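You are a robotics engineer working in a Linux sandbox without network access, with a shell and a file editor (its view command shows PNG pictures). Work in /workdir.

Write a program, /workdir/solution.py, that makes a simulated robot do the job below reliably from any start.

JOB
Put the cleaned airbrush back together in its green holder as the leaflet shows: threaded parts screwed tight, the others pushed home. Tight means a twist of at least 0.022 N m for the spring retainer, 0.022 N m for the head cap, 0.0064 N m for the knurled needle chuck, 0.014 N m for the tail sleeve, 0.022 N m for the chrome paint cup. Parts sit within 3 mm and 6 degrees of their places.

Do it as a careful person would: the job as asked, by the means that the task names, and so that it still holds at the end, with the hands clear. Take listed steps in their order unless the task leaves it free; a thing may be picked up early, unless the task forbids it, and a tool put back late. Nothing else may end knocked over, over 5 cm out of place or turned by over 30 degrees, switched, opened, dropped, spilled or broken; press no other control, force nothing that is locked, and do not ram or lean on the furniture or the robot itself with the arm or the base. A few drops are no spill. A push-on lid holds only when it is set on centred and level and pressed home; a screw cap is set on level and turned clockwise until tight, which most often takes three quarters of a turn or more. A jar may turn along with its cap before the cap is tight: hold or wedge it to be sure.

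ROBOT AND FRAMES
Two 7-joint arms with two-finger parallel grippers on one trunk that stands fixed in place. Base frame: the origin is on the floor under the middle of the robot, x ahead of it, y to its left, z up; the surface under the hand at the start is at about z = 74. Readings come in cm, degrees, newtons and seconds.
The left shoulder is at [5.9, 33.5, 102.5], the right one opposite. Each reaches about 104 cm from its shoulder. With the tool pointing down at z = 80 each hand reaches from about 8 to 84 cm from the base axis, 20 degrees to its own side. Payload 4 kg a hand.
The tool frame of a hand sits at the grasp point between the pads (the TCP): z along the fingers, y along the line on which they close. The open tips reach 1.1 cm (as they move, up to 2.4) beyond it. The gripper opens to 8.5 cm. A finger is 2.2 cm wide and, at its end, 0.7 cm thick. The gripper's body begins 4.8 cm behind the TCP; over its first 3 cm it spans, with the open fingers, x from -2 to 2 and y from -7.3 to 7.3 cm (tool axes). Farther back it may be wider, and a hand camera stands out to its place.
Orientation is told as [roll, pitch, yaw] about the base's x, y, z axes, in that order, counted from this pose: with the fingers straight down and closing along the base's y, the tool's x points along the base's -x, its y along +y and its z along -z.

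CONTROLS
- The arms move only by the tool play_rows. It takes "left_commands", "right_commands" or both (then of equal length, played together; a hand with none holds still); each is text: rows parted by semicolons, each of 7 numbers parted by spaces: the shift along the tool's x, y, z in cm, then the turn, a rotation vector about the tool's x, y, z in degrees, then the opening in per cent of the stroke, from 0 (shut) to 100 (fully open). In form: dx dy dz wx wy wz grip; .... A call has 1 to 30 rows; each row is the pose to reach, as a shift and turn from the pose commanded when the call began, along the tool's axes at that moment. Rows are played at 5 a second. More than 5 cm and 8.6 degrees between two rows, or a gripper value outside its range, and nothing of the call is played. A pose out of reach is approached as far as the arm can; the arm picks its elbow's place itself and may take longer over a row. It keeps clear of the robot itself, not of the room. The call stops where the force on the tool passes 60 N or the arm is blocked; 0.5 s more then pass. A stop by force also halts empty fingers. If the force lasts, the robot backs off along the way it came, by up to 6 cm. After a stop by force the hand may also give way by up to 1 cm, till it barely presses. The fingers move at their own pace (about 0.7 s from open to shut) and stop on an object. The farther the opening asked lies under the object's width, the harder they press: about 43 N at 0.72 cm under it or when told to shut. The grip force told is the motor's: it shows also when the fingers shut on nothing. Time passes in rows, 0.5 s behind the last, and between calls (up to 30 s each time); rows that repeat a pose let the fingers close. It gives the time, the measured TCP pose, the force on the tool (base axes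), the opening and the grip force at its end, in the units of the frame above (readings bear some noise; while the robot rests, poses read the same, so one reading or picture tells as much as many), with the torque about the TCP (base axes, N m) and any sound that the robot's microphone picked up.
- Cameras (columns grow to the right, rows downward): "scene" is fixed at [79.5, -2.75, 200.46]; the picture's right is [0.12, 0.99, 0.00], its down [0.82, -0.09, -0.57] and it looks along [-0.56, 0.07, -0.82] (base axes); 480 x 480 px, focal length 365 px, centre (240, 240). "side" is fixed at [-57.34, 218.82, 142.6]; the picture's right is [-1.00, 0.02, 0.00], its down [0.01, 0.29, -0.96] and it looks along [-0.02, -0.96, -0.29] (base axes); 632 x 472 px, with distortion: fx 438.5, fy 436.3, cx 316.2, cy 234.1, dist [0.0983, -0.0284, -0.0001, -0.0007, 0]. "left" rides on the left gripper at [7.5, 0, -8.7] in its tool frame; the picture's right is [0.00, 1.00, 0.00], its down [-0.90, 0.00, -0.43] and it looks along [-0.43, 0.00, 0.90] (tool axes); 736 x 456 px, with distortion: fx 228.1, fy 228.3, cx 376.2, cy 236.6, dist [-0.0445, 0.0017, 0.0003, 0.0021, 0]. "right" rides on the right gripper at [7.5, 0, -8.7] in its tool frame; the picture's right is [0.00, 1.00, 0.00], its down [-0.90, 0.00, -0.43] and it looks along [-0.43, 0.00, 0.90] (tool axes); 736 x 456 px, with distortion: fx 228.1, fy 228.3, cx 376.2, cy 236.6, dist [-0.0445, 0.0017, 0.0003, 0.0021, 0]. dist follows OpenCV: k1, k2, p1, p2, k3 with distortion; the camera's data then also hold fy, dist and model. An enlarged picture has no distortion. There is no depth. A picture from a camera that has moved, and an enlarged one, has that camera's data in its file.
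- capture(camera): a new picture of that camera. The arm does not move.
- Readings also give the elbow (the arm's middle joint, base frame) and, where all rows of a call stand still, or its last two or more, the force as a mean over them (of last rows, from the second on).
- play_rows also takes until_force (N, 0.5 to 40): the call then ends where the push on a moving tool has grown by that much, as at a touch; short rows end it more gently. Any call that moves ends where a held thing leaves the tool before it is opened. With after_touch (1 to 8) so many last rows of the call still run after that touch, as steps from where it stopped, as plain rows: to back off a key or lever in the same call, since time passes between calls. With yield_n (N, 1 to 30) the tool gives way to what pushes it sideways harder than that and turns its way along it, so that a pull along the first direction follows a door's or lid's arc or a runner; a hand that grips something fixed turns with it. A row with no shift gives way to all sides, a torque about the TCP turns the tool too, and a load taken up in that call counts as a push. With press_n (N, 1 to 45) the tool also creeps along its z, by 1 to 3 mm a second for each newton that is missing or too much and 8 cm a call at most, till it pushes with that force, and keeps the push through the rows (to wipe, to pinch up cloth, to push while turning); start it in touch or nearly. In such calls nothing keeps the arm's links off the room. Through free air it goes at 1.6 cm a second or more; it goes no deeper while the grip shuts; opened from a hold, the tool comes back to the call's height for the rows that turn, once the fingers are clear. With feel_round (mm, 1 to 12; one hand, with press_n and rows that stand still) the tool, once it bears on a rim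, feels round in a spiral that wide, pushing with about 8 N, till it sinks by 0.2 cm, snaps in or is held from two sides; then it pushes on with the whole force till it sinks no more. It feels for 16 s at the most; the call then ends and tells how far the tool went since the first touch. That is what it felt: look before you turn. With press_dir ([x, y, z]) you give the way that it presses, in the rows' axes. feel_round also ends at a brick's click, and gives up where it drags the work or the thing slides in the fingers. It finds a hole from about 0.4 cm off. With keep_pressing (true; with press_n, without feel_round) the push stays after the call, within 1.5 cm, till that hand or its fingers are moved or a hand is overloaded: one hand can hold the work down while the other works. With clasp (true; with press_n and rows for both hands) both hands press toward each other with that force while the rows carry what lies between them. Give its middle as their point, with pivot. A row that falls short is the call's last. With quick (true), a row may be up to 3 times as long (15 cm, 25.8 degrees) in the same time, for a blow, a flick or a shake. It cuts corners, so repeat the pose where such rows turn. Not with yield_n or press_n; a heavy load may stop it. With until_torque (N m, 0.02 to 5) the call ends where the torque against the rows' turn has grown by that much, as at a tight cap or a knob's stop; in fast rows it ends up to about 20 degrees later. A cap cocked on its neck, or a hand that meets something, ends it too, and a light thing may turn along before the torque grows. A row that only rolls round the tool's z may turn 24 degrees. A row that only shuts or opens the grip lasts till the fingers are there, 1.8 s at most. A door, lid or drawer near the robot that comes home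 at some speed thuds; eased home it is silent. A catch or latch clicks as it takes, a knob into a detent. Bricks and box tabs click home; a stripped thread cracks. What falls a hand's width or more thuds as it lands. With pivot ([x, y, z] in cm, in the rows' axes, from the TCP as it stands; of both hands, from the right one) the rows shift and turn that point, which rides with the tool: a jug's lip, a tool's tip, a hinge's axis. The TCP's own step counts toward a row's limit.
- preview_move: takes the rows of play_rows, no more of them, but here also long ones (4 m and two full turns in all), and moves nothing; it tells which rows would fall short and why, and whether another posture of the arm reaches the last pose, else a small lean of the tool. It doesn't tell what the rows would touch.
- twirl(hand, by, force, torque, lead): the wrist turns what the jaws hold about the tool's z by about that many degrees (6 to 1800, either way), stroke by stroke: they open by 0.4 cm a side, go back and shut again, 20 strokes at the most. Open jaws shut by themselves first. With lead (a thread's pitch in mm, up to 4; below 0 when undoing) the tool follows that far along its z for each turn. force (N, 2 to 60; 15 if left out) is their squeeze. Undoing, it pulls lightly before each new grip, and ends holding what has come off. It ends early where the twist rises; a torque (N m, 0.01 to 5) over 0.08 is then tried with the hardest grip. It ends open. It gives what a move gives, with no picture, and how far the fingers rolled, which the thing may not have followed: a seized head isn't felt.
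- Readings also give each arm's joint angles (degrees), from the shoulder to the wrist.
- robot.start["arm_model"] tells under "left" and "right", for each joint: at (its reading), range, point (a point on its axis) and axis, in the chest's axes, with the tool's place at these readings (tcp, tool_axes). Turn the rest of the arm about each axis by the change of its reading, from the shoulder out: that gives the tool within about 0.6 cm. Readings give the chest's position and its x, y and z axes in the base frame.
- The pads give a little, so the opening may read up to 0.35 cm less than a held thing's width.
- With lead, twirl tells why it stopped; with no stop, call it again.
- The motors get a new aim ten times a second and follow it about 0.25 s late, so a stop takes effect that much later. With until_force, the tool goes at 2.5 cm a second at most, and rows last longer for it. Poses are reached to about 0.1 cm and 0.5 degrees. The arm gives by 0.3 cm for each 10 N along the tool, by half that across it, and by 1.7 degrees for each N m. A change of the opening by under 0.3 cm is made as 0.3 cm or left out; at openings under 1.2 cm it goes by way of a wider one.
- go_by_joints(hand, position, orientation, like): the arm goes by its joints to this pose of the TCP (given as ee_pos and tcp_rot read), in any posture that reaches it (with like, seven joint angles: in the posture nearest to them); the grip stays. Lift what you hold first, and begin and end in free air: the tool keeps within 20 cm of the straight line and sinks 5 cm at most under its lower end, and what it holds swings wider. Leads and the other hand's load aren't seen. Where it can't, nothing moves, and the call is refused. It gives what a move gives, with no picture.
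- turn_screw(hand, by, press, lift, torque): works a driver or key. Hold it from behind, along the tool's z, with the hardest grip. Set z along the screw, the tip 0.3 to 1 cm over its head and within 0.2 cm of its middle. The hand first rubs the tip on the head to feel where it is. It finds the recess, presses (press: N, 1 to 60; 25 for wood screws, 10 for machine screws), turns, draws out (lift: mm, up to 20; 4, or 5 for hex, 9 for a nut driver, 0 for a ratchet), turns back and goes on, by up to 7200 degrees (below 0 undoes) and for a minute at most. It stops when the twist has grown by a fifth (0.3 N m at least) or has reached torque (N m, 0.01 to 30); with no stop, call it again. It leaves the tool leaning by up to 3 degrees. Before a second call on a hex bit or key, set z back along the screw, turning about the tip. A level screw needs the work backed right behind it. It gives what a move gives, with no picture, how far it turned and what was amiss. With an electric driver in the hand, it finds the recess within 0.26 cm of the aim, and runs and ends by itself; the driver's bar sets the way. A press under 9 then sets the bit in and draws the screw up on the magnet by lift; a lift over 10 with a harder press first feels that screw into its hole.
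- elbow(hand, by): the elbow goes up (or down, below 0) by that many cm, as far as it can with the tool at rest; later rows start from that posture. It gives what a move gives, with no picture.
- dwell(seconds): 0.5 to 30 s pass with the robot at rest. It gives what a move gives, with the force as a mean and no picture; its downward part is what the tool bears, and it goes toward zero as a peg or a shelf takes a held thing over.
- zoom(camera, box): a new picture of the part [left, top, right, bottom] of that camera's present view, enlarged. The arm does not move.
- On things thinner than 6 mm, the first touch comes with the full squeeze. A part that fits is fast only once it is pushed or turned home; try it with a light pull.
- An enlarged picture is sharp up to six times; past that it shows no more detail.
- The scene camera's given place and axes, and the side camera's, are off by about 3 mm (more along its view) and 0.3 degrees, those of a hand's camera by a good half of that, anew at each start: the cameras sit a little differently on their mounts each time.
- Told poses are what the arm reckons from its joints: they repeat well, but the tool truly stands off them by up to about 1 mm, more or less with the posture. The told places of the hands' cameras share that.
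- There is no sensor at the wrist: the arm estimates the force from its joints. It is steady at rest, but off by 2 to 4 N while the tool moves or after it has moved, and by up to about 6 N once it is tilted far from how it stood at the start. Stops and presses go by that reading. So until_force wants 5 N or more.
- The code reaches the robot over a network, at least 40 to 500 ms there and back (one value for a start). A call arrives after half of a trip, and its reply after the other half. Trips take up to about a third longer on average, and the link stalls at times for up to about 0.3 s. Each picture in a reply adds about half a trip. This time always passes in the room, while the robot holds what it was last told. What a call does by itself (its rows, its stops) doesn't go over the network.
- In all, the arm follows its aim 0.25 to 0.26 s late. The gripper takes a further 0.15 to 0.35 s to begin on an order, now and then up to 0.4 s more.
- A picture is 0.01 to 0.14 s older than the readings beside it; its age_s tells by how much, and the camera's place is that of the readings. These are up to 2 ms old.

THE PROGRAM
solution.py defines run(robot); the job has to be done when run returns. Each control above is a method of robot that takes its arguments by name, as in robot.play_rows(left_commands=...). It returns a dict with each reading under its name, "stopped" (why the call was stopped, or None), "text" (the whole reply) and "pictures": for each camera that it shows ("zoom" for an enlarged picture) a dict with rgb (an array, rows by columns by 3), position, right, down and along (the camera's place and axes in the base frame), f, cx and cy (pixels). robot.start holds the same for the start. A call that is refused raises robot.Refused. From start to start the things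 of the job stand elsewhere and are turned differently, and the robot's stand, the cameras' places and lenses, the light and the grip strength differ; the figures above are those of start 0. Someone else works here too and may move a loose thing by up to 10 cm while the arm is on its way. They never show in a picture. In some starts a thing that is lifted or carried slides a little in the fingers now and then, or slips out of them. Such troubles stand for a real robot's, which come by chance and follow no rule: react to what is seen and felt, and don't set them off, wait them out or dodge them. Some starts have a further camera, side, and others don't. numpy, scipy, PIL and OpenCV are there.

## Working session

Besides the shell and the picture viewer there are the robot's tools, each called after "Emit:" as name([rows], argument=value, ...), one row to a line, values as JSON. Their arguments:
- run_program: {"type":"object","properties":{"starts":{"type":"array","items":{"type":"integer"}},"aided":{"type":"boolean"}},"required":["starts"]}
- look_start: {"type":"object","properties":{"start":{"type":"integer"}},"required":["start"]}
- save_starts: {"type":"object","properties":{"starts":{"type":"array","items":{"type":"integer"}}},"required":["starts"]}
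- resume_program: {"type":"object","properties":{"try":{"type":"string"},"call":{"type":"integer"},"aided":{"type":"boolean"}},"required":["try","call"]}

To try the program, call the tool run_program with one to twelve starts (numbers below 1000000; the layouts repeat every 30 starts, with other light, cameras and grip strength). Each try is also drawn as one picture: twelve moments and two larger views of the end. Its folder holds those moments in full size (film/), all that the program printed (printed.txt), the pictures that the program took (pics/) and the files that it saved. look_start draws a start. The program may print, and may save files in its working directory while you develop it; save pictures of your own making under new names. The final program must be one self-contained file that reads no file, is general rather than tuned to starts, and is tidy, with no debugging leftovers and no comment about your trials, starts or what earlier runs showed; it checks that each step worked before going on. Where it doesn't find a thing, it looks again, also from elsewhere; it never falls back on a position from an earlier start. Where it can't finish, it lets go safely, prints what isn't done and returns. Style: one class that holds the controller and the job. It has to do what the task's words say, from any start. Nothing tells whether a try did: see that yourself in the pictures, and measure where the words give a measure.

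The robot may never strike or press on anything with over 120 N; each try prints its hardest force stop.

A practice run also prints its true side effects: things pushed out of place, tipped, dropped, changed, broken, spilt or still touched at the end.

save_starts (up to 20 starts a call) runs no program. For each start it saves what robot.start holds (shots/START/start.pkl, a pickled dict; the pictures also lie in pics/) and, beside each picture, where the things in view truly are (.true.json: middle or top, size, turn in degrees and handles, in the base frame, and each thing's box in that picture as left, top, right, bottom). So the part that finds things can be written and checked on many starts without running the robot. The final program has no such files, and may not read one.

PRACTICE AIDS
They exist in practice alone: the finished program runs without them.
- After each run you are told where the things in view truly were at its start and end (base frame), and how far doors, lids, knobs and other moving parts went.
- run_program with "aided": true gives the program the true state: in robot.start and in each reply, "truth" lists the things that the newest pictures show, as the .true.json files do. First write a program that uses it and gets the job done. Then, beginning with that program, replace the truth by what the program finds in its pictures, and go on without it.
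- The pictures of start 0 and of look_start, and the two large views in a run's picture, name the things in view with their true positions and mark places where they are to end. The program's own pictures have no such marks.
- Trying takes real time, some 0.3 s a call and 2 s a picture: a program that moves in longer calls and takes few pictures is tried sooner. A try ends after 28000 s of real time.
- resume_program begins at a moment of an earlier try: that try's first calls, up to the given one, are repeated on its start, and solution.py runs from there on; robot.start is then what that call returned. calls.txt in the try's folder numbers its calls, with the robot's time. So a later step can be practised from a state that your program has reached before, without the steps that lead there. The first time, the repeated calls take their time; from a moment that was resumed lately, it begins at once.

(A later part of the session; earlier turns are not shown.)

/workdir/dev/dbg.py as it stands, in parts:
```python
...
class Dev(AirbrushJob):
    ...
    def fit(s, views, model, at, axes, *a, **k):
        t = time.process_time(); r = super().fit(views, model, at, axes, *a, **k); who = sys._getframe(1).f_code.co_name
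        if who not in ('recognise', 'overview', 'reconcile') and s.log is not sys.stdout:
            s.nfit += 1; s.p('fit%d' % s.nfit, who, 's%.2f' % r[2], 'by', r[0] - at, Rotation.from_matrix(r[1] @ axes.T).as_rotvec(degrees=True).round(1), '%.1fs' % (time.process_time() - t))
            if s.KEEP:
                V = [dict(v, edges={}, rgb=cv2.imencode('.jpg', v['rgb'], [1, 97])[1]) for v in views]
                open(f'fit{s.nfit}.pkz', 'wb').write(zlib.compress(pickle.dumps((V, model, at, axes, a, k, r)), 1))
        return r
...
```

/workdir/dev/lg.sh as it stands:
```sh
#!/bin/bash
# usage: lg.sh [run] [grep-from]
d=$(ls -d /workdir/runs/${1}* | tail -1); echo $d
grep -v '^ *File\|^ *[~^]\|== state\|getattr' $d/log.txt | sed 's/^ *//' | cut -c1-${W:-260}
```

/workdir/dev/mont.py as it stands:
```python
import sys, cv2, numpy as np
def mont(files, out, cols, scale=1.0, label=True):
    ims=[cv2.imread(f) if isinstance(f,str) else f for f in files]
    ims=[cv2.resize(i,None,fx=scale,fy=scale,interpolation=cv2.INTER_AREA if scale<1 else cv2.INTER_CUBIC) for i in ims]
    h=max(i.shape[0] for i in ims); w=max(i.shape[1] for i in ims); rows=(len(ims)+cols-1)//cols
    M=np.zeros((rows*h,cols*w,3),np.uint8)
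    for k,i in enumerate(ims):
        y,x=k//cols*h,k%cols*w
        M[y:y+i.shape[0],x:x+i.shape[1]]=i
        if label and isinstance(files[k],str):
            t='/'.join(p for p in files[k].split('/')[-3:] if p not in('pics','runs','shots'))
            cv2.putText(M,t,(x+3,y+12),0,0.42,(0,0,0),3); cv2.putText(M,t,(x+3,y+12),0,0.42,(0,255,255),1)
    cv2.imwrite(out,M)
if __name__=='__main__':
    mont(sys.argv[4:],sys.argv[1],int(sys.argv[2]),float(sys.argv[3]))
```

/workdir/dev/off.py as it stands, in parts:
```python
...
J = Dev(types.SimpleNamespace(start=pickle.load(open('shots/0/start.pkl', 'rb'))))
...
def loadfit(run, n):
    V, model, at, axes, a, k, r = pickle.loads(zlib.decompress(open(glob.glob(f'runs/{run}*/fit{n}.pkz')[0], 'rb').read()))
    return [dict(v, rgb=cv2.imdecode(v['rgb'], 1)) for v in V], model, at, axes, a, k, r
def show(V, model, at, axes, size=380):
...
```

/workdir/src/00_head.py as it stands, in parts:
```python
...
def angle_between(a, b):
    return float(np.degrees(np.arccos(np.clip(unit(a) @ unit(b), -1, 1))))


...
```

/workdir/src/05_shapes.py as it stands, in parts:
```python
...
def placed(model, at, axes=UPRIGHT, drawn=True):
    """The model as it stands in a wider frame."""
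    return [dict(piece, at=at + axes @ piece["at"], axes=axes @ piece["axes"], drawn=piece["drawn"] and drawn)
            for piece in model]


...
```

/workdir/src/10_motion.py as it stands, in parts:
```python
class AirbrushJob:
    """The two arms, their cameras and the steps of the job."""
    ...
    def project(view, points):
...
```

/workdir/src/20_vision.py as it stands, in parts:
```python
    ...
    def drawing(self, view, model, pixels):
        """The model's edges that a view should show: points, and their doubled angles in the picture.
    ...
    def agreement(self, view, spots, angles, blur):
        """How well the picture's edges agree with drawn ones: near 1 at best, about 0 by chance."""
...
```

```bash
cd /workdir; for r in 029 031 032 033 034 035 036; do echo == $r; grep -v '^truly' runs/${r}_start7/printed.txt | cut -c1-150 | head -34; done | head -190
```

```text
== 029
0.20 #1 l [33.0, -1.83, 82.02] F [3.3 6.4 0.9] T [0.35, 0.07, -0.74] w 0.68 39
0.40 #2 l [33.0, -2.03, 82.03] F [3.3 6.5 1. ] T [0.37, 0.04, -0.68] w 0.68 39
0.60 #3 l [32.99, -2.24, 82.03] F [ 3.1  5.9 -0.4] T [0.19, 0.07, -0.63] w 0.68 40
0.80 #4 l [32.93, -2.39, 81.99] F [1.6 8.  0.8] T [0.54, 0.02, -0.65] w 0.68 40
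1.00 #5 l [32.93, -2.47, 82.01] F [ 1.  10.2  0.5] T [0.45, 0.03, -0.62] w 0.68 39
1.20 #6 l [32.94, -2.54, 82.02] F [-0.1 12.7  0.7] T [0.35, 0.04, -0.73] w 0.68 40
1.40 #7 l [32.93, -2.59, 82.03] F [ 0.2 15.2  0.8] T [0.27, 0.03, -0.66] w 0.68 40
1.60 #8 l [32.95, -2.63, 82.03] F [-0.6 18.5  1.6] T [0.34, 0.0, -0.63] w 0.68 39
1.80 #9 l [32.99, -2.79, 82.01] F [-0.  21.3  2.8] T [0.43, -0.01, -0.8] w 0.68 40
2.00 #10 l [32.99, -2.88, 82.03] F [-0.4 23.2  3.8] T [0.52, -0.02, -0.74] w 0.68 40
      true brass nozzle [33.0, -4.8, 82.0] 92.0 91
      true bare airbrush barrel [32.9, -9.6, 80.6] 168.0 90
      true brass nozzle [32.9, -4.7, 82.0] 95.0 91
gripped #27 l [43.99, -0.04, 78.73] F [-0.3 -0.3  0.6] T [0.25, 0.29, -0.07] w 1.15 44
lifted #28 l [43.97, -0.02, 81.7] F [0.5 1.3 0.2] T [-0.02, 0.0, -0.15] w 1.15 44
      true head cap [44.0, 0.0, 95.5] -90.0 0
in line #42 l [32.97, -0.85, 82.05] F [4.  6.6 0.8] T [0.49, 0.09, -0.82] w 1.15 44
      true head cap [33.0, -2.3, 82.0] 129.0 90
0.25 #45 l [32.99, -1.15, 82.06] F [2.6 6.6 0.2] T [0.28, -0.05, -0.59] w 1.15 44
0.50 #46 l [33.0, -1.31, 82.05] F [2.7 6.4 0.8] T [0.48, -0.12, -0.74] w 1.15 44
0.75 #47 l [33.0, -1.54, 82.0] F [3.2 6.6 0.3] T [0.36, -0.14, -0.8] w 1.15 43
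1.00 #48 l [33.02, -1.86, 82.0] F [2.3 6.2 0.6] T [0.35, -0.15, -0.68] w 1.15 44
1.25 #49 l [33.01, -2.07, 82.01] F [2.6 7.  1.3] T [0.53, -0.24, -0.9] w 1.15 43
1.50 #50 l [33.01, -2.18, 82.0] F [ 2.  11.6  1.8] T [0.53, -0.22, -0.94] w 1.15 43
1.75 #51 l [32.91, -2.26, 82.04] F [ 0.3 16.2  2.8] T [0.58, -0.21, -0.82] w 1.15 44
      true head cap [32.9, -3.7, 82.0] 89.0 90
== 031
--- 0 0 #8 l [32.92, -1.99, 82.01] F [2.8 6.  0.6] T [0.42, -0.05, -0.59] w 0.68 39
 #10 l [32.89, -2.33, 82.02] F [1.2 7.4 1.1] T [0.38, -0.03, -0.6] w 0.68 39
         R [33.15 -9.27 83.94] [1.33 0.85 0.32]
 #11 l [32.89, -2.49, 82.02] F [ 1.2 11.1  1.9] T [0.38, -0.06, -0.65] w 0.68 39
         R [33.13 -9.31 83.94] [1.78 0.27 0.45]
 #12 l [32.91, -2.61, 82.03] F [ 0.4 18.2  3.6] T [0.42, -0.05, -0.69] w 0.68 40
         R [33.14 -9.33 83.94] [ 1.97 -0.57  0.47]
--- 0 0.08 #22 l [32.99, -1.97, 82.16] F [2.4 6.3 1. ] T [0.3, -0.03, -0.54] w 0.68 40
 #24 l [32.92, -2.33, 82.13] F [2.  6.4 0.4] T [0.44, -0.02, -0.62] w 0.68 40
         R [33.12 -9.31 83.94] [1.36 0.6  0.35]
 #25 l [32.89, -2.45, 82.14] F [ 2.  10.9  2.1] T [0.57, -0.05, -0.7] w 0.68 40
         R [33.12 -9.33 83.94] [ 1.41 -1.29 -1.19]
 #26 l [32.93, -2.58, 82.15] F [ 0.  17.4  3. ] T [0.48, -0.05, -0.66] w 0.68 40
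         R [33.13 -9.35 83.94] [ 1.59 -1.73 -1.46]
--- 0 -0.08 #36 l [32.96, -1.95, 81.9] F [3.5 6.6 0.8] T [0.45, -0.14, -0.64] w 0.68 40
 #38 l [32.98, -2.31, 81.92] F [3.2 6.3 0.3] T [0.32, -0.04, -0.7] w 0.68 39
         R [33.09 -9.26 83.94] [ 1.36 -0.5  -1.64]
 #39 l [33.01, -2.54, 81.89] F [2.9 9.3 0.6] T [0.35, -0.01, -0.68] w 0.68 40
         R [33.09 -9.34 83.94] [ 1.94 -2.15 -1.79]
 #40 l [33.03, -2.57, 81.91] F [ 1.5 17.5  0.7] T [0.3, 0.03, -0.73] w 0.68 40
         R [33.11 -9.38 83.94] [ 2.06 -2.91 -1.67]
--- -0.08 0 #50 l [32.95, -2.04, 82.0] F [3.2 5.9 0.6] T [0.37, -0.04, -0.79] w 0.68 40
 #52 l [32.88, -2.34, 82.03] F [3.4 7.4 1. ] T [0.49, 0.03, -0.69] w 0.68 40
         R [33.09 -9.27 83.93] [ 1.24 -0.42 -1.42]
 #53 l [32.9, -2.54, 82.0] F [ 3.4 11.8  1.2] T [0.39, 0.02, -0.8] w 0.68 39
         R [33.08 -9.36 83.94] [ 1.6  -2.03 -1.7 ]
 #54 l [32.93, -2.62, 82.01] F [ 2.  15.6  2.2] T [0.4, -0.01, -0.7] w 0.68 40
         R [33.08 -9.37 83.94] [ 1.72 -2.41 -1.7 ]
--- 0.06 0 #64 l [33.01, -2.05, 82.07] F [2.1 6.9 0.8] T [0.36, -0.04, -0.53] w 0.68 39
 #66 l [33.03, -2.31, 82.07] F [2.3 6.5 1.5] T [0.62, -0.07, -0.53] w 0.68 39
         R [33.08 -9.26 83.95] [ 0.54 -0.55 -1.21]
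 #67 l [33.09, -2.54, 82.05] F [2.8 9.9 2.4] T [0.63, -0.13, -0.65] w 0.68 40
         R [33.06 -9.36 83.94] [ 0.38 -1.61 -0.87]
 #68 l [33.09, -2.57, 82.05] F [ 1.5 18.3  3.9] T [0.57, -0.13, -0.67] w 0.68 40
== 032
start #8 l [32.92, -1.97, 82.07] F [2.3 5.2 0.3] T [0.42, 0.0, -0.54] w 0.68 40
in #9 l [32.89, -2.54, 82.05] F [ 1.4 12.8  1.9] T [0.39, 0.0, -0.57] w 0.68 40
      true bare airbrush barrel [32.9, -9.5, 80.6] -170.0 90
      true brass nozzle [32.9, -4.4, 82.1] -105.0 90
roll #10 l [32.91, -2.56, 82.05] F [ 2.5 11.3  2.6] T [0.55, -0.05, -0.87] w 0.68 39
      true brass nozzle [32.9, -4.5, 82.1] -3.0 90
roll #11 l [32.92, -2.59, 82.04] F [ 2.1 11.7  2. ] T [0.5, 0.07, -0.59] w 0.68 40
      true brass nozzle [32.9, -4.5, 82.1] -179.0 90
roll #12 l [32.91, -2.63, 82.06] F [ 1.4 11.7  2.7] T [0.5, 0.08, -0.57] w 0.68 39
      true brass nozzle [32.9, -4.5, 82.1] -3.0 90
roll #13 l [32.91, -2.64, 82.05] F [ 2.8 11.7  1.1] T [0.45, -0.12, -0.6] w 0.68 39
      true brass nozzle [32.9, -4.5, 82.1] -179.0 90
roll #14 l [32.91, -2.65, 82.05] F [ 2.5 11.6  1.6] T [0.35, -0.1, -0.9] w 0.68 40
      true brass nozzle [32.9, -4.5, 82.1] -98.0 90
circled #16 l [32.91, -2.66, 82.05] F [ 2.4 11.8  1.7] T [0.38, -0.09, -0.87] w 0.68 39
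      true bare airbrush barrel [32.9, -9.5, 80.6] -174.0 90
      true brass nozzle [32.9, -4.5, 82.1] -101.0 90
   >> 18 the left tool went since the first touch: [0.03, -0.11, 0.03]
felt #18 l [32.94, -2.75, 82.05] F [ 2.  14.2  2.9] T [0.55, 0.01, -0.81] w 0.68 39
      true bare airbrush barrel [32.9, -9.6, 80.6] -145.0 90
      true brass nozzle [32.9, -4.6, 82.1] 173.0 90
== 033
start #0 l [32.94, -2.73, 82.05] F [-1.2 11.9  1.8] T [0.48, 0.05, -0.83] w 0.68 39
start #0 r [33.14, -9.4, 83.95] F [ 1.6 -2.3 -1. ] T [-0.56, -0.39, -0.27] w 1.27 44
in 0 #1 l [32.95, -2.74, 82.04] F [-1.7 16.9  3.6] T [0.55, -0.05, -0.93] w 0.68 39
      true bare airbrush barrel [32.9, -9.6, 80.6] -150.0 90
      true brass nozzle [33.0, -4.7, 82.1] 74.0 90
in 1 #2 l [32.96, -2.76, 82.04] F [-1.8 19.2  4.1] T [0.56, -0.06, -0.92] w 0.68 40
      true bare airbrush barrel [32.9, -9.6, 80.6] -147.0 90
      true brass nozzle [33.0, -4.7, 82.1] 72.0 90
rolled #5 l [32.99, -2.83, 82.04] F [ 0.1 18.1  2. ] T [0.22, 0.04, -0.89] w 0.68 40
 #5 r [33.17, -9.44, 83.95] F [ 2.2 -3.1 -1.1] T [-0.58, -0.36, -0.31] w 1.27 44
in 2 #7 l [32.99, -2.84, 82.03] F [-0.8 19.8  2.2] T [0.24, 0.06, -0.9] w 0.68 40
      true bare airbrush barrel [32.9, -9.6, 80.6] -148.0 90
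      true brass nozzle [33.0, -4.8, 82.1] 34.0 91
in 3 #8 l [33.0, -2.86, 82.04] F [-1.  22.   2.6] T [0.24, 0.07, -0.93] w 0.68 40
      true bare airbrush barrel [32.9, -9.6, 80.6] -143.0 90
      true brass nozzle [33.0, -4.8, 82.1] 35.0 91
rolled #11 l [32.99, -2.97, 82.03] F [-1.3 20.1  3. ] T [0.4, -0.1, -1.08] w 0.68 40
 #11 r [33.18, -9.49, 83.97] F [ 2.5 -4.3 -1.1] T [-0.6, -0.36, -0.3] w 1.27 44
in 4 #13 l [32.99, -2.99, 82.06] F [-1.5 21.8  2.1] T [0.45, -0.1, -1.05] w 0.68 39
      true bare airbrush barrel [32.9, -9.7, 80.6] -135.0 90
      true brass nozzle [33.0, -4.9, 82.1] 30.0 91
in 5 #14 l [33.0, -3.01, 82.06] F [-1.8 24.5  3.8] T [0.42, -0.08, -1.04] w 0.68 39
      true bare airbrush barrel [33.0, -9.7, 80.7] -134.0 90
      true brass nozzle [33.0, -4.9, 82.1] 35.0 91
rolled #17 l [33.03, -3.11, 82.04] F [-2.6 21.6  3.2] T [0.3, 0.0, -0.73] w 0.68 40
 #17 r [33.21, -9.55, 83.94] F [ 3.4 -5.1 -0.3] T [-0.56, -0.25, -0.28] w 1.27 44
in 6 #19 l [33.02, -3.14, 82.06] F [-1.5 23.3  2.6] T [0.33, -0.01, -0.72] w 0.68 40
      true bare airbrush barrel [33.0, -9.7, 80.6] -129.0 90
      true brass nozzle [33.0, -5.0, 82.1] 43.0 91
in 7 #20 l [33.05, -3.15, 82.04] F [-2.8 26.3  4.2] T [0.3, 0.0, -0.76] w 0.68 39
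      true bare airbrush barrel [33.0, -9.8, 80.7] -127.0 90
      true brass nozzle [33.0, -5.0, 82.1] 45.0 91
rolled #23 l [33.04, -3.26, 82.02] F [-2.1 23.8  4.1] T [0.59, -0.13, -0.74] w 0.68 39
 #23 r [33.2, -9.63, 83.94] F [ 3.4 -7.2  0.9] T [-0.43, -0.3, -0.26] w 1.27 44
== 034
start #8 l [32.95, -2.0, 82.08] F [3.6 6.4 1.5] T [0.67, -0.03, -0.69] w 0.68 39
in #9 l [32.9, -2.54, 82.04] F [ 1.5 12.9  2. ] T [0.58, -0.01, -0.49] w 0.68 40
      true bare airbrush barrel [32.9, -9.5, 80.6] -179.0 90
      true brass nozzle [32.9, -4.4, 82.1] -133.0 90
rolled #12 l [32.92, -2.61, 82.01] F [ 2.  11.4  1.7] T [0.53, 0.05, -0.64] w 0.68 39
      true brass nozzle [32.9, -4.5, 82.1] 6.0 90
in 0 #14 l [32.92, -2.61, 82.01] F [ 1.7 13.5  2. ] T [0.53, 0.04, -0.65] w 0.68 40
rolled #17 l [32.91, -2.67, 82.0] F [ 2.4 14.6  1.2] T [0.47, -0.08, -0.71] w 0.68 39
      true brass nozzle [32.9, -4.6, 82.1] 14.0 90
in 1 #19 l [32.91, -2.67, 82.0] F [ 2.5 14.5  1.4] T [0.48, -0.07, -0.7] w 0.68 39
rolled #22 l [32.93, -2.76, 82.0] F [ 2.4 12.9  0.2] T [0.54, -0.17, -0.83] w 0.68 39
      true brass nozzle [32.9, -4.6, 82.1] 10.0 90
in 2 #24 l [32.93, -2.76, 82.0] F [ 2.3 15.   0.5] T [0.51, -0.17, -0.86] w 0.68 40
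rolled #27 l [32.9, -2.89, 81.97] F [ 1.5 13.8  0.8] T [0.45, -0.17, -0.84] w 0.68 40
      true brass nozzle [32.9, -4.7, 82.1] 16.0 91
in 3 #29 l [32.9, -2.9, 81.97] F [ 1.  18.5  1.9] T [0.44, -0.15, -0.87] w 0.68 39
rolled #32 l [32.92, -3.03, 81.99] F [ 2.2 13.  -0.2] T [0.4, -0.06, -0.92] w 0.68 39
      true brass nozzle [32.9, -4.8, 82.1] 10.0 91
in 4 #34 l [32.92, -3.05, 82.0] F [ 1.6 19.9  1. ] T [0.36, -0.08, -0.97] w 0.68 40
rolled #37 l [32.93, -3.17, 82.0] F [ 1.9 20.   0.9] T [0.37, 0.0, -0.87] w 0.68 39
      true brass nozzle [32.9, -4.8, 82.1] 17.0 91
in 5 #39 l [32.93, -3.17, 82.0] F [ 1.8 20.1  0.9] T [0.37, 0.02, -0.87] w 0.68 40
rolled #42 l [32.9, -3.21, 81.99] F [ 1.  16.3  0. ] T [0.21, 0.04, -0.56] w 0.68 39
      true brass nozzle [32.9, -4.9, 82.1] 15.0 91
in 6 #44 l [32.9, -3.23, 82.0] F [ 0.6 21.1  1.1] T [0.16, 0.03, -0.58] w 0.68 40
      true bare airbrush barrel [32.9, -9.7, 80.6] -126.0 90
      true brass nozzle [32.9, -4.9, 82.1] 13.0 91
== 035
start #8 l [32.95, -2.0, 82.08] F [3.6 6.4 1.5] T [0.67, -0.03, -0.69] w 0.68 39
in #9 l [32.91, -2.54, 82.04] F [ 1.5 13.1  2.8] T [0.5, 0.02, -0.48] w 0.68 40
      true bare airbrush barrel [32.9, -9.5, 80.6] 179.0 90
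      true brass nozzle [32.9, -4.4, 82.1] -118.0 90
rolled #14 l [32.92, -2.6, 82.04] F [2.6 8.6 1.3] T [0.39, -0.03, -0.67] w 0.68 40
      true bare airbrush barrel [32.9, -9.4, 80.6] 179.0 90
      true brass nozzle [32.9, -4.5, 82.1] -152.0 90
ready #27 l [33.22, -0.89, 82.04] F [3.6 5.7 0.6] T [0.25, -0.04, -0.66] w 0.0 36
in 0 #28 l [33.31, -1.02, 82.02] F [ 3.8  6.8 -0.3] T [0.16, 0.02, -0.75] w 0.0 36
      true brass nozzle [32.9, -4.4, 82.1] -153.0 90
in 1 #29 l [33.32, -1.18, 82.01] F [3.6 8.4 1.3] T [0.43, -0.01, -0.8] w 0.0 36
      true brass nozzle [32.9, -4.5, 82.1] -165.0 90
in 2 #31 l [33.32, -1.25, 82.0] F [ 3.8 10.6  1.5] T [0.5, -0.06, -0.89] w 0.0 35
      true brass nozzle [32.9, -4.5, 82.1] -175.0 90
in 3 #32 l [33.34, -1.28, 82.04] F [ 2.8 12.1  1.2] T [0.49, -0.05, -0.73] w 0.0 36
      true brass nozzle [32.9, -4.5, 82.1] -100.0 88
in 4 #34 l [33.39, -1.31, 82.02] F [ 3.5 15.4  2.3] T [0.56, -0.1, -0.77] w 0.0 36
      true brass nozzle [32.9, -4.5, 82.1] -127.0 90
in 5 #35 l [33.39, -1.38, 81.97] F [ 3.8 17.3  1.7] T [0.52, -0.1, -0.74] w 0.0 35
      true brass nozzle [32.9, -4.6, 82.0] 96.0 92
in 6 #37 l [33.43, -1.43, 81.97] F [ 4.1 19.9  1. ] T [0.5, -0.09, -0.74] w 0.0 35
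      true brass nozzle [32.9, -4.6, 82.1] 92.0 92
in 7 #38 l [33.48, -1.47, 81.97] F [ 4.6 19.9  1.4] T [0.58, -0.08, -0.77] w 0.0 35
      true brass nozzle [32.9, -4.6, 82.1] 91.0 93
in 8 #40 l [33.5, -1.63, 81.94] F [ 5.7 19.8  0. ] T [0.48, -0.07, -0.9] w 0.0 35
      true brass nozzle [32.9, -4.7, 82.0] 89.0 94
in 9 #41 l [33.66, -1.73, 81.92] F [ 8.2 21.6 -0.6] T [0.38, 0.0, -0.9] w 0.0 35
      true brass nozzle [33.0, -4.8, 82.0] 86.0 95
in 10 #43 l [33.71, -1.85, 81.87] F [ 7.2 22.5 -0.7] T [0.35, 0.03, -0.65] w 0.0 35
      true brass nozzle [33.0, -4.9, 82.0] 80.0 96
in 11 #44 l [33.72, -1.9, 81.89] F [ 7.6 23.5 -1.3] T [0.39, 0.01, -0.66] w 0.0 35
      true brass nozzle [33.0, -4.9, 82.0] 79.0 96
      true bare airbrush barrel [32.7, -9.7, 80.7] -142.0 91
      true brass nozzle [33.0, -4.9, 82.0] 79.0 96
== 036
in #1 l [33.04, -3.72, 81.98] F [-0.9 31.3  4.2] T [0.62, -0.03, -0.71] w 0.68 39
rolled #6 l [33.05, -3.76, 81.99] F [-1.5 29.8  2.7] T [0.38, -0.07, -0.83] w 0.68 39
   #6 r [33.22, -9.98, 83.93] F [  3.9 -14.6   1.8] T [-0.5, -0.28, 0.06] w 1.27 44
      true brass nozzle [33.1, -5.5, 82.0] 99.0 92
in 0 #8 l [33.05, -3.77, 81.99] F [-1.5 32.2  3. ] T [0.34, -0.06, -0.83] w 0.68 40
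rolled #13 l [33.04, -3.8, 82.0] F [-1.2 31.3  4.3] T [0.52, -0.04, -0.87] w 0.68 39
   #13 r [33.22, -10.02, 83.95] F [  4.  -15.6   2. ] T [-0.5, -0.28, 0.03] w 1.27 44
```

```bash
cd /workdir; for r in 036 037 038; do echo == $r; grep -v '^truly' runs/${r}_start7/printed.txt | cut -c1-120 | awk '!/ r \[/' | head -24; done; sed -n '/^def run/,$p' runs/037_start7/solution.py | head -40
```

```text
== 036
in #1 l [33.04, -3.72, 81.98] F [-0.9 31.3  4.2] T [0.62, -0.03, -0.71] w 0.68 39
rolled #6 l [33.05, -3.76, 81.99] F [-1.5 29.8  2.7] T [0.38, -0.07, -0.83] w 0.68 39
      true brass nozzle [33.1, -5.5, 82.0] 99.0 92
in 0 #8 l [33.05, -3.77, 81.99] F [-1.5 32.2  3. ] T [0.34, -0.06, -0.83] w 0.68 40
rolled #13 l [33.04, -3.8, 82.0] F [-1.2 31.3  4.3] T [0.52, -0.04, -0.87] w 0.68 39
      true brass nozzle [33.1, -5.5, 82.0] 113.0 91
in 1 #15 l [33.04, -3.81, 82.0] F [-1.1 33.7  4.8] T [0.48, -0.05, -0.88] w 0.68 39
rolled #20 l [33.07, -3.85, 82.0] F [-1.6 33.6  3.2] T [0.22, -0.16, -0.73] w 0.68 40
      true brass nozzle [33.1, -5.6, 82.0] 115.0 92
in 2 #22 l [33.07, -3.86, 82.0] F [-1.7 36.1  3.7] T [0.22, -0.13, -0.73] w 0.68 39
rolled #27 l [33.09, -3.92, 81.98] F [-2.4 33.9  3.4] T [0.21, -0.02, -0.85] w 0.68 39
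      true brass nozzle [33.1, -5.6, 82.0] 111.0 92
in 3 #29 l [33.09, -3.93, 81.98] F [-2.4 36.6  3.4] T [0.2, -0.03, -0.82] w 0.68 39
rolled #34 l [33.09, -3.98, 81.99] F [-1.5 36.1  3.8] T [0.4, -0.04, -0.86] w 0.68 40
      true brass nozzle [33.1, -5.7, 82.0] 117.0 92
in 4 #36 l [33.09, -4.0, 81.99] F [-1.7 38.4  4.2] T [0.38, -0.04, -0.83] w 0.68 39
rolled #41 l [33.09, -4.03, 81.98] F [-2.4 38.   4.6] T [0.44, -0.03, -0.73] w 0.68 39
      true brass nozzle [33.1, -5.7, 82.0] 108.0 92
in 5 #43 l [33.09, -4.05, 81.98] F [-2.6 40.2  5.2] T [0.41, -0.02, -0.74] w 0.68 40
rolled #48 l [33.11, -4.1, 81.93] F [-2.9 37.8  4.1] T [0.27, -0.12, -0.76] w 0.68 39
      true brass nozzle [33.1, -5.8, 82.0] 95.0 92
in 6 #50 l [33.11, -4.12, 81.94] F [-3.2 40.   4.4] T [0.31, -0.14, -0.76] w 0.68 39
rolled #55 l [33.14, -4.15, 81.95] F [-1.5 41.1  5. ] T [0.45, -0.06, -1.03] w 0.68 40
      true brass nozzle [33.1, -5.9, 82.0] 109.0 93
== 037
ready #7 l [33.23, -1.72, 81.9] F [3.7 6.  1.5] T [0.6, -0.01, -0.76] w 0.0 35
in 0 #8 l [33.25, -1.85, 81.89] F [3.1 6.6 1.2] T [0.64, 0.04, -0.71] w 0.0 35
      true brass nozzle [32.9, -5.2, 82.0] 113.0 94
in 1 #9 l [33.24, -1.96, 81.89] F [2.8 7.8 1.1] T [0.53, 0.03, -0.68] w 0.0 36
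      true brass nozzle [32.9, -5.2, 82.0] 114.0 94
in 2 #11 l [33.23, -2.08, 81.83] F [ 2.8  9.8 -0.6] T [0.32, 0.03, -0.74] w 0.0 35
      true brass nozzle [32.9, -5.3, 81.9] 114.0 94
in 3 #12 l [33.23, -2.11, 81.82] F [ 2.8 11.5  0.2] T [0.32, 0.01, -0.8] w 0.0 35
      true brass nozzle [32.9, -5.4, 81.9] 113.0 94
in 4 #14 l [33.24, -2.12, 81.81] F [ 2.6 14.2  0.8] T [0.29, 0.02, -0.82] w 0.0 35
      true brass nozzle [32.9, -5.4, 81.9] 111.0 94
in 5 #15 l [33.28, -2.15, 81.8] F [ 2.4 17.9  0.4] T [0.39, 0.01, -0.78] w 0.0 35
      true brass nozzle [32.9, -5.4, 81.9] 107.0 95
in 6 #17 l [33.32, -2.17, 81.79] F [ 1.8 20.7  0.8] T [0.36, 0.01, -0.7] w 0.0 35
      true brass nozzle [33.0, -5.4, 81.9] 105.0 96
in 7 #18 l [33.43, -2.28, 81.78] F [ 2.  20.4  0.3] T [0.3, -0.01, -0.61] w 0.0 35
      true brass nozzle [33.0, -5.4, 81.9] 101.0 96
in 8 #20 l [33.42, -2.37, 81.76] F [ 2.1 21.4  0.8] T [0.28, -0.01, -0.6] w 0.0 35
      true brass nozzle [33.0, -5.4, 81.9] 101.0 96
in 9 #21 l [33.42, -2.42, 81.75] F [ 2.2 23.5  1.4] T [0.32, -0.03, -0.65] w 0.0 35
      true brass nozzle [33.0, -5.4, 81.9] 100.0 97
in 10 #23 l [33.5, -2.73, 81.78] F [ 5.2 21.   2.4] T [0.46, 0.03, -0.88] w 0.0 35
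      true brass nozzle [32.8, -5.5, 82.0] 113.0 94
in 11 #24 l [33.5, -2.74, 81.77] F [ 5.1 24.9  2.2] T [0.41, 0.03, -0.92] w 0.0 35
== 038
eased #1 l [33.03, -3.3, 82.03] F [-0.5 18.5  1.6] T [0.63, -0.08, -0.72] w 0.68 40
open #7 l [33.11, -3.63, 82.11] F [3.1 6.1 0.6] T [0.46, 0.12, -0.76] w 1.27 0
regripped #9 l [32.95, -3.63, 82.14] F [0.5 6.8 0.6] T [0.36, 0.16, -0.66] w 0.81 44
in #11 l [32.98, -3.75, 82.12] F [-1.5 17.3  2.1] T [0.27, 0.11, -0.84] w 0.81 43
rolled #12 l [32.94, -3.9, 82.07] F [-0.8 15.2  2.5] T [0.62, 0.02, -0.81] w 0.81 44
      true brass nozzle [33.0, -5.1, 82.1] 50.0 91
rolled #15 l [32.95, -3.92, 82.07] F [-0.9 16.   0.6] T [0.34, -0.04, -0.75] w 0.81 44
      true brass nozzle [33.0, -5.1, 82.1] 31.0 91
rolled #18 l [32.98, -3.93, 82.07] F [-1.1 19.3  1.9] T [0.33, -0.09, -0.9] w 0.81 44
      true brass nozzle [33.0, -5.1, 82.1] 20.0 90
rolled #21 l [32.96, -3.95, 82.06] F [ 0.3 18.6  1.1] T [0.45, -0.02, -0.87] w 0.81 44
      true brass nozzle [33.0, -5.2, 82.1] 10.0 90
rolled #24 l [32.98, -3.98, 82.06] F [-1.8 21.9  2. ] T [0.35, -0.16, -0.84] w 0.81 44
      true brass nozzle [33.0, -5.2, 82.1] -6.0 90
rolled #27 l [32.96, -4.01, 82.05] F [ 0.5 23.4  2.2] T [0.25, -0.1, -1.08] w 0.81 44
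      true brass nozzle [33.0, -5.2, 82.1] -18.0 90
      true bare airbrush barrel [32.9, -9.9, 80.7] -78.0 91
      true brass nozzle [33.0, -5.3, 82.1] -21.0 90
      true bare airbrush barrel [32.9, -9.8, 80.6] -137.0 90
      true brass nozzle [32.9, -5.1, 82.1] 3.0 90
def run(robot):
    j = Dev(robot); j.opening = {L: 1.6, R: 0}
    j.move(L, j.aim[L][0] + Y * 0.7); j.set_opening(L, 0)
    j.settle(L, [33.0 + 0.22, -1.7, 81.9], WF); j.say(L, 'ready'); f0 = j.force(L)[1]
    for k in range(16):
        j.move(L, j.aim[L][0] - Y * 0.15, step=0.1, rest=2); j.say(L, 'in %d' % k); j.tr('nozzle')
        if k % 2: j.shot(R, FRONT - Y * 0.7, 6, 'b%d' % (k // 2))
        if j.sounds or j.force(L)[1] - f0 > 30: break
    j.tr('nozzle', 'barrel')
    j.shot(R, FRONT - Y * 0.7, 6, 'z')
```

```bash
cd /workdir; grep '== state' runs/053_start18/log.txt | sed 's/^ *//' | awk '{print $1,$4,$6,$10}' | tr '\n' ';' | cut -c1-2200; echo; grep -v '^truly' runs/038_start7/printed.txt | cut -c1-120 | awk '!/ r \[/' | tail -n +21 | head -20;  sed -n '/^def run/,$p' runs/038_start7/solution.py | head -30; grep -v '^truly' runs/039_start7/printed.txt | cut -c1-120 | awk '!/ r \[/' | head -14; sed -n '/^def run/,$p' runs/039_start7/solution.py | head -14
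```

```text
#18 find 65 80;#34 put_elsewhere 116 86;#45 find 141 128;#51 seat_barrel 152 133;#51 move_holder 152 133;#102 move_holder 346 243;#126 fit_part 426 300;#144 watch 463 334;#149 line_up 477 343;#158 enter 502 354;#163 push_home 524 369;#178 move_holder 576 391;#178 fit_part 576 391;#198 steady_barrel 602 426;#211 line_up 648 455;#222 enter 743 471;#234 push_home 869 501;#246 move_holder 966 520;#246 fit_part 966 520;#266 steady_barrel 1101 554;#266 line_up 1101 554;#277 enter 1184 570;#319 push_home 1477 642;#325 grip_again 1500 647;#333 push_home 1545 660;#339 grip_again 1574 666;#346 push_home 1614 677;#353 move_holder 1655 686;#353 fit_part 1655 686;#371 steady_barrel 1783 718;#371 line_up 1783 718;#382 enter 1862 734;#392 screw_tight 1970 761;#431 move_holder 2689 935;#431 fit_part 2689 935;#455 steady_barrel 2774 980;#468 line_up 2832 1014;#478 enter 2918 1027;#516 push_home 3177 1087;#531 grip_again 3318 1115;#536 push_home 3365 1125;#542 grip_again 3406 1132;#550 move_holder 3469 1148;#550 fit_part 3469 1148;#550 steady_barrel 3469 1148;#550 grip_again 3469 1148;#557 move_holder 3529 1161;#557 fit_part 3529 1161;#557 steady_barrel 3529 1161;#557 grip_again 3529 1161;#565 move_holder 3595 1176;#565 fit_part 3595 1176;#565 steady_barrel 3595 1176;#565 grip_again 3595 1176;#572 move_holder 3653 1189;#572 fit_part 3653 1189;#572 steady_barrel 3653 1189;#572 grip_again 3653 1189;#583 move_holder 3736 1208;#583 fit_part 3736 1208;#583 steady_barrel 3736 1208;#583 grip_again 3736 1208;#594 move_holder 3816 1227;#594 fit_part 3816 1227;#594 steady_barrel 3816 1227;#594 grip_again 3816 1227;#605 move_holder 3894 1245;#605 fit_part 3894 1245;#605 steady_barrel 3894 1245;#605 grip_again 3894 1245;#614 move_holder 3960 1262;#614 fit_part 3960 1262;#614 steady_barrel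 3960 1262;#614 grip_again 3960 1262;#627 end 4037 1285;

def run(robot):
    j = Dev(robot); j.opening = {L: 0.3, R: 0}
    j.move(L, j.aim[L][0] + Y * 0.25, step=0.3, rest=2); j.say(L, 'eased'); j.shot(R, FRONT - Y * 0.5, 6, 'a0')
    j.aim[L] = (j.pose(L)[0], WF); j.set_opening(L, 1.3); j.settle(L, j.pose(L)[0] + Y * 0.22, WF); j.say(L, 'open'); j.shot(R, FRONT - Y * 0.5, 6, 'a1')
    f0 = j.force(L)[1]
    j.set_opening(L, 0); j.say(L, 'regripped'); j.shot(R, FRONT - Y * 0.5, 6, 'a2')
    j.move(L, j.aim[L][0] - Y * 0.55, step=0.1, rest=2); j.say(L, 'in')
    for k in range(6):
        j.play(L, [(j.aim[L][0], turn(Y, a) @ WF) for a in (8, 8, 0, -8, -8, 0) * 3 + (0, 0)])
        j.say(L, 'rolled'); j.tr('nozzle')
        j.shot(R, FRONT - Y * 0.5, 6, 'b%d' % k)
        if j.sounds: break
        j.move(L, j.aim[L][0] - Y * 0.1, step=0.1, rest=2)
        if j.sounds: break
    j.tr('nozzle', 'barrel')
    j.move(L, j.pose(L)[0] + Y * 0.2, rest=1); j.set_opening(L, 1.6); j.move(L, j.aim[L][0] + Y * 2.0, step=0.5); j.shot(R, FRONT - Y * 0.5, 6, 'z'); j.tr('nozzle', 'barrel')
eased #1 l [32.97, -3.18, 82.02] F [ 0.5  6.7 -0.6] T [0.63, -0.09, -0.72] w 0.68 39
open #7 l [32.97, -2.97, 82.03] F [3.9 6.2 0.4] T [0.35, -0.15, -0.87] w 1.27 0
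regripped #9 l [32.94, -2.98, 82.03] F [3.1 6.5 0.6] T [0.43, -0.12, -0.89] w 0.68 44
in #11 l [32.96, -3.06, 82.03] F [ 1.3 18.8  3.1] T [0.42, -0.13, -1.02] w 0.68 43
   >> 12 heard: snap
rolled #12 l [32.97, -3.15, 82.06] F [ 0.5 16.3  2.8] T [0.55, -0.04, -0.65] w 0.68 44
      true brass nozzle [33.0, -5.2, 82.0] 56.0 91
      true bare airbrush barrel [32.9, -9.8, 80.6] 178.0 90
      true brass nozzle [33.0, -5.2, 82.0] 56.0 91
      true bare airbrush barrel [32.9, -9.6, 80.6] 167.0 90
      true brass nozzle [32.9, -5.0, 82.0] 54.0 91
def run(robot):
    j = Dev(robot); j.opening = {L: 0.3, R: 0}
    j.move(L, j.aim[L][0] + Y * 0.9, step=0.3, rest=2); j.say(L, 'eased'); j.shot(R, FRONT - Y * 0.5, 6, 'a0')
    P = j.pose(L)[0]; j.set_opening(L, 1.3); j.settle(L, P + Y * 0.2, WF); j.say(L, 'open'); j.shot(R, FRONT - Y * 0.5, 6, 'a1')
    f0 = j.force(L)[1]
    j.set_opening(L, 0); j.say(L, 'regripped'); j.shot(R, FRONT - Y * 0.5, 6, 'a2')
    j.move(L, j.aim[L][0] - Y * 0.55, step=0.1, rest=2); j.say(L, 'in')
    for k in range(6):
        j.play(L, [(j.aim[L][0], turn(Y, a) @ WF) for a in (8, 8, 0, -8, -8, 0) * 3 + (0, 0)])
        j.say(L, 'rolled'); j.tr('nozzle')
        j.shot(R, FRONT - Y * 0.5, 6, 'b%d' % k)
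        if j.sounds: break
        j.move(L, j.aim[L][0] - Y * 0.1, step=0.1, rest=2)
        if j.sounds: break
```

```bash
cd /workdir; for s in 1 7 12 18; do W=150 dev/lg.sh 053_start$s | awk '/enter [a-z]* (trigger|tube)/{f=1} /set_up/{f=0} f' | grep -v 'agreeing\|creep\|measure_short' ; done
```

```text
#158 enter right trigger
#163 -> push -0.4 short 0.30 [45.25  9.58 86.09] dF [ 0.2 -0.4 -0.4] w 1.19
#163 push_home right trigger
#169 -> push 10.3 short 0.12 [45.28  9.61 85.91] dF [-0.6 -2.3 10.4] w 1.19
#172 >> heard: snap
#172 -> push 12.0 short 0.00 [45.25  9.6  85.79] dF [-2.5 -1.8 12. ] w 1.19
#177 -> short 0.04 [45.22  9.57 83.33] t0.0 h93.7 true [45.2, 9.6, 83.3] y-49 t0 barrel [45.22  9.57 82.05] true [45.2, 10.1, 80.6] y99 t90
#222 enter right tube
#234 -> push -0.6 short 0.22 [44.73  3.4  82.11] dF [ 1.7  0.5 -2.3] w 0.47
#234 push_home right tube
#237 -> push 9.3 short 0.07 [44.88  3.54 82.05] dF [ 0.1 -9.3 -1.6] w 0.47
#240 >> heard: snap
#240 -> push 12.2 short -0.07 [44.88  3.68 82.07] dF [ -0.9 -12.2   0.3] w 0.47
#245 -> short 0.04 [45.09  7.12 82.16] t90.0 h266.2 true [45.0, 7.0, 82.1] y176 t90 barrel [45.26  9.75 82.16] true [45.2, 10.1, 80.6] y56 t90
#179 enter left trigger
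#187 -> push 0.6 short 0.26 [30.37 -2.48 86.06] dF [-0.5  0.1  0.6] w 1.15
#187 push_home left trigger
#191 -> push 9.9 short 0.16 [30.44 -2.54 85.96] dF [-1.4  0.8  9.9] w 1.15
#194 -> push 13.3 short 0.14 [30.45 -2.56 85.94] dF [-1.7  0.6 13.3] w 1.15
#195 >> heard: snap
#200 -> short 0.05 [30.5  -2.42 83.35] t0.0 h244.1 true [30.4, -2.5, 83.3] y-66 t0 barrel [30.5  -2.42 82.05] true [30.5, -2.0, 80.6] y152 t90
#245 enter right tube
#258 -> push -0.2 short 0.31 [30.07 -8.81 81.87] dF [-1.9  0.3 -1. ] w 0.43
#258 push_home right tube
#262 >> heard: snap
#264 -> push 10.4 short 0.04 [30.13 -8.55 81.84] dF [ -1.8 -10.3  -2.2] w 0.43
#269 -> short 0.07 [30.35 -5.08 81.91] t90.0 h266.3 true [30.3, -5.1, 82.1] y176 t90 barrel [30.53 -2.41 81.91] true [30.5, -2.0, 80.6] y27 t90
#207 enter right trigger
#217 -> push 0.8 short 0.31 [40.28  2.56 86.09] dF [-0.2 -0.   0.8] w 1.2
#217 push_home right trigger
#222 -> push 10.5 short 0.20 [40.33  2.59 85.98] dF [-0.5 -1.5 10.5] w 1.2
#224 -> push 13.0 short 0.19 [40.37  2.57 85.97] dF [-0.8 -2.  13. ] w 1.2
#225 >> heard: snap
#230 -> short 0.03 [40.07  2.49 83.51] t0.0 h265.9 true [40.2, 2.5, 83.3] y-84 t0 barrel [40.07  2.49 82.22] true [40.2, 2.9, 80.6] y43 t90
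#280 enter right tube
#290 -> push -0.6 short 0.19 [39.58 -3.97 82.19] dF [-0.5  0.6  0.7] w 0.48
#290 push_home right tube
#294 >> heard: snap
#294 -> push 9.1 short -0.14 [39.66 -3.64 82.18] dF [-0.9 -9.   0.4] w 0.48
#299 -> short 0.02 [39.87 -0.26 82.17] t90.0 h266.3 true [39.9, -0.2, 82.1] y176 t90 barrel [40.04  2.36 82.17] true [40.1, 2.9, 80.6] y175 t90
#158 enter right trigger
#163 -> push -0.4 short 0.30 [45.25  9.58 86.09] dF [ 0.2 -0.4 -0.4] w 1.19
#163 push_home right trigger
#169 -> push 10.3 short 0.12 [45.28  9.61 85.91] dF [-0.6 -2.3 10.4] w 1.19
#172 >> heard: snap
#172 -> push 12.0 short 0.00 [45.25  9.6  85.79] dF [-2.5 -1.8 12. ] w 1.19
#177 -> short 0.04 [45.22  9.57 83.33] t0.0 h93.7 true [45.2, 9.6, 83.3] y-49 t0 barrel [45.22  9.57 82.05] true [45.2, 10.1, 80.6] y99 t90
#222 enter right tube
#234 -> push -0.6 short 0.22 [44.73  3.4  82.11] dF [ 1.7  0.5 -2.3] w 0.47
#234 push_home right tube
#237 -> push 9.3 short 0.07 [44.88  3.54 82.05] dF [ 0.1 -9.3 -1.6] w 0.47
#240 >> heard: snap
#240 -> push 12.2 short -0.07 [44.88  3.68 82.07] dF [ -0.9 -12.2   0.3] w 0.47
#245 -> short 0.04 [45.09  7.12 82.16] t90.0 h266.2 true [45.0, 7.0, 82.1] y176 t90 barrel [45.26  9.75 82.16] true [45.2, 10.1, 80.6] y56 t90
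```

```bash
cd /workdir; W=170 dev/lg.sh 053_start18 | head -32 | tail -26 | grep -v '^#[0-9]* locate'; echo; W=170 dev/lg.sh 053_start1 | head -3;  grep -v '== state' runs/053_start1/log.txt | sed 's/^ *//' | awk '/put_down right/{n++} /line_up right tube/{k++} k>=3' | cut -c1-190 | head -48
```

```text
#22 recognise left
#24 -> holder s0.71 [59.38  0.88 78.54] t0.0 h103.3 true [59.4, 1.1, 78.5] y-77 t0
#24 recognise left
#26 -> barrel s0.18 [56.58 19.99 75.55] t90.0 h148.6 true [47.6, 0.3, 75.5] y0 t89
#26 recognise left
#28 -> barrel s0.24 [66.24 22.33 75.55] t90.0 h274.8 true [47.6, 0.3, 75.5] y0 t89
#28 recognise left
#30 -> barrel s0.57 [48.11  0.42 75.55] t90.0 h89.8 true [47.6, 0.3, 75.5] y0 t89
#30 recognise left
#32 -> lid s0.88 [53.57 18.16 75.8 ] t1.2 h341.7 true [53.6, 18.4, 75.8] y-17 t0
#32 recognise left
#34 -> cup s0.51 [64.32 20.66 76.03] t77.4 h3.2 true [64.4, 21.3, 76.0] y-170 t69
#34 put_elsewhere lid
#35 grasp left lid
#43 fit3 locate s0.12 by [ 1.09  0.16 -0.22] [ 6.2 -4.4  0.8] 2.4s
#43 TROUBLE the lid is not where it was ['locate']
#43  l [53.63, 18.12, 81.08] F [-0.7 -0.1  1. ] w 2.16 0 [-0.4, 1.2, -29.9] [ 44.  49.  46.  94. 140. -57.  46.]
#43  r [56.76, -39.53, 105.88] F [-1.5  0.2  1.5] w 2.2 0 [0.1, 0.1, 0.0] [ 21.  34.  54.  68. 153. -90.  28.]
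#43 recover
#45 set_up
#45 find lid
#49 recognise left
#51 -> lid s0.87 [55.06 27.73 76.11] t1.4 h48.4 true [55.2, 28.0, 75.8] y-15 t0
#51 seat_barrel
#51 move_holder

/workdir/runs/053_start18
#0 get_ready
#15 fit1 calibrate s1.00 by [-0.04  0.18  0.1 ] [ 0.2 -0.  -0. ] 0.6s
#251 line_up right tube
#251 TROUBLE no posture of the right arm reaches [27. -2. 87.] ['line_up', 'approach_seat', 'reach', 'travel']
#251  l [28.67, 13.31, 83.98] F [ 0.6 -0.6  0.4] w 1.27 49 [-0.1, 0.0, 84.3] [ 87.  30.  62. 132. 138. -42. -79.]
#251  r [37.27, -7.87, 94.04] F [-1.6  0.6  0.6] w 0.48 46 [0.0, 0.0, 30.2] [ 77.  25.  53. 105. 157. -61.  15.]
#251 recover
#257 put_down right
#262 >> stopped in row 13 (right hand): the held thing left the tool; the commanded pose is now the measured one
#262 TROUBLE stopped in row 13 (right hand): the held thing left the tool; the commanded pose is now the measured one ['put_down', 'move', 'play']
#262  l [41.0, 43.53, 105.91] F [-1.2 -1.7 -0.3] w 2.35 0 [-0.1, 0.1, 0.2] [ 45.  24.  90.  97. 155. -84.  47.]
#262  r [42.18, 3.47, 86.74] F [-0.7  0.4  1.7] w 0.0 36 [0.2, 0.0, 0.1] [ 70.  43.  43.  89. 148. -61. -19.]
#262 set_up
#262 move_holder
#262 fit_part tube
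#264 steady_barrel left
#272 locate holder
#272 fit35 locate s0.53 by [ 0.02  0.06 -0.05] [ 0.  -0.   0.1] 5.1s
#272 -> [28.63 12.85 78.56] t0.0 h84.5 true [28.6, 12.8, 78.5] y-96 t0
#275 locate holder
#275 fit36 locate s0.50 by [-0.02 -0.02  0.  ] [0. 0. 0.] 0.8s
#275 -> [28.62 12.84 78.56] t0.0 h84.5 true [28.6, 12.8, 78.5] y-96 t0
#276 squeeze left barrel 1.3
#277 -> l [28.64, 13.37, 83.93] F [-0.8 -0.6 -0.1] w 1.27 49 [0.1, 0.0, 84.3] [ 86.  30.  62. 132. 138. -42. -78.]
#277 line_up right tube
#277 TROUBLE no posture of the right arm reaches [27. -2. 87.] ['line_up', 'approach_seat', 'reach', 'travel']
#277  l [28.64, 13.37, 83.93] F [-0.8 -0.6 -0.1] w 1.27 49 [0.1, 0.0, 84.3] [ 86.  30.  62. 132. 138. -42. -78.]
#277  r [39.81, -6.35, 105.9] F [-0.8  0.7 -0.6] w 0.0 37 [-0.2, 0.0, 0.0] [ 79.  24.  61.  85. 159. -83. -17.]
#277 recover
#279 set_up
#279 find tube
#286 recognise right
#288 -> tube s0.43 [27.79  7.48 74.35] t95.5 h357.6 true [41.9, 3.4, 77.1] y170 t0
#288 move_holder
#288 fit_part tube
#288 take tube
#288 put_elsewhere tube
#288 TROUBLE no hand can move the tube ['put_elsewhere', 'carry']
#288  l [40.41, 20.63, 105.87] F [-1.  -0.8 -1.6] w 2.35 0 [-0.2, 0.0, 0.1] [ 81.  21.  85.  97. 158. -82.   7.]
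#288  r [39.56, -13.4, 105.91] F [-0.3  0.3  0.9] w 1.48 0 [0.0, 0.0, 0.0] [ 82.  20.  72.  93. 161. -81.  -8.]
#288 recover
#288 set_up
#288 move_holder
#288 fit_part tube
#288 take tube
#288 put_elsewhere tube
#288 TROUBLE no hand can move the tube ['put_elsewhere', 'carry']
#288  l [40.41, 20.63, 105.87] F [-1.  -0.8 -1.6] w 2.35 0 [-0.2, 0.0, 0.1] [ 81.  21.  85.  97. 158. -82.   7.]
#288  r [39.56, -13.4, 105.91] F [-0.3  0.3  0.9] w 1.48 0 [0.0, 0.0, 0.0] [ 82.  20.  72.  93. 161. -81.  -8.]
#288 recover
```

```bash
cd /workdir; cat > /tmp/a.py <<'E'
exec(open('/workdir/dev/off.py').read())
def smeared(view, at, axes):
    a, b = J.project(view, np.array([at, at + 0.29 * axes[:, 2]]))
    size = int(np.linalg.norm(b - a)) // 2 * 2 + 5
    kernel = cv2.line(np.zeros((size, size), np.float32), *(np.round(size // 2 + s * (b - a) / 2).astype(int).tolist() for s in (-1, 1)), 1.0)
    return dict(view, rgb=cv2.filter2D(view['rgb'], -1, kernel / kernel.sum()), edges={})
ims=[]
for run,n in (('053_start7',45),('053_start12',47),('053_start18',45),('053_start12',51),('053_start12',57),('053_start18',49),('053_start18',55)):
    V, model, at, axes, a, k, r = loadfit(run, n)
    W=[v if angle_between(v['place']-at, axes[:,2])<50 else smeared(v, at, axes) for v in V]
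    q=AirbrushJob.fit(J, W, model, at, axes, *a, **k)
    per=[]
    for v in W:
        p,g=J.drawing(v,placed(model,*q[:2]),4); per.append(float(J.agreement(v,J.project(v,p),g,2.0)))
    print(run,n,'old',r[0]-at,round(r[2],2),'new',q[0]-at,round(q[2],2),np.round(per,2), angle_between(q[1][:,2],axes[:,2]))
    ims+=show(W,model,*q[:2],size=250)[:2]
mont(ims,'v/a.png',6)
E
python3 /tmp/a.py
```

```text
053_start7 45 old [-0.39  0.13  0.64] 0.38 new [ 0.11  0.09 -0.08] 0.51 [0.29 0.24 0.46] 3.6372713451542813
053_start12 47 old [0.02 0.09 0.86] 0.38 new [-0.09 -0.02 -0.24] 0.44 [0.43 0.4  0.27] 8.435639717499765
053_start18 45 old [-0.02  0.03  0.58] 0.36 new [-0.03  0.06  0.05] 0.44 [0.25 0.28 0.29] 0.7330387267929588
053_start12 51 old [-0.02 -0.5  -0.39] 0.46 new [-0.03 -0.62 -0.26] 0.48 [0.55 0.37] 0.0
053_start12 57 old [0.12 0.59 0.16] 0.44 new [-0.01 -0.11 -0.06] 0.35 [0.45 0.15] 0.0
053_start18 49 old [ 0.   -0.36 -0.28] 0.57 new [-0.   -0.45 -0.23] 0.68 [0.8  0.55] 0.0
053_start18 55 old [ 0.02  0.06 -0.12] 0.47 new [ 0.   -0.29  0.07] 0.45 [0.44 0.24] 0.0
```

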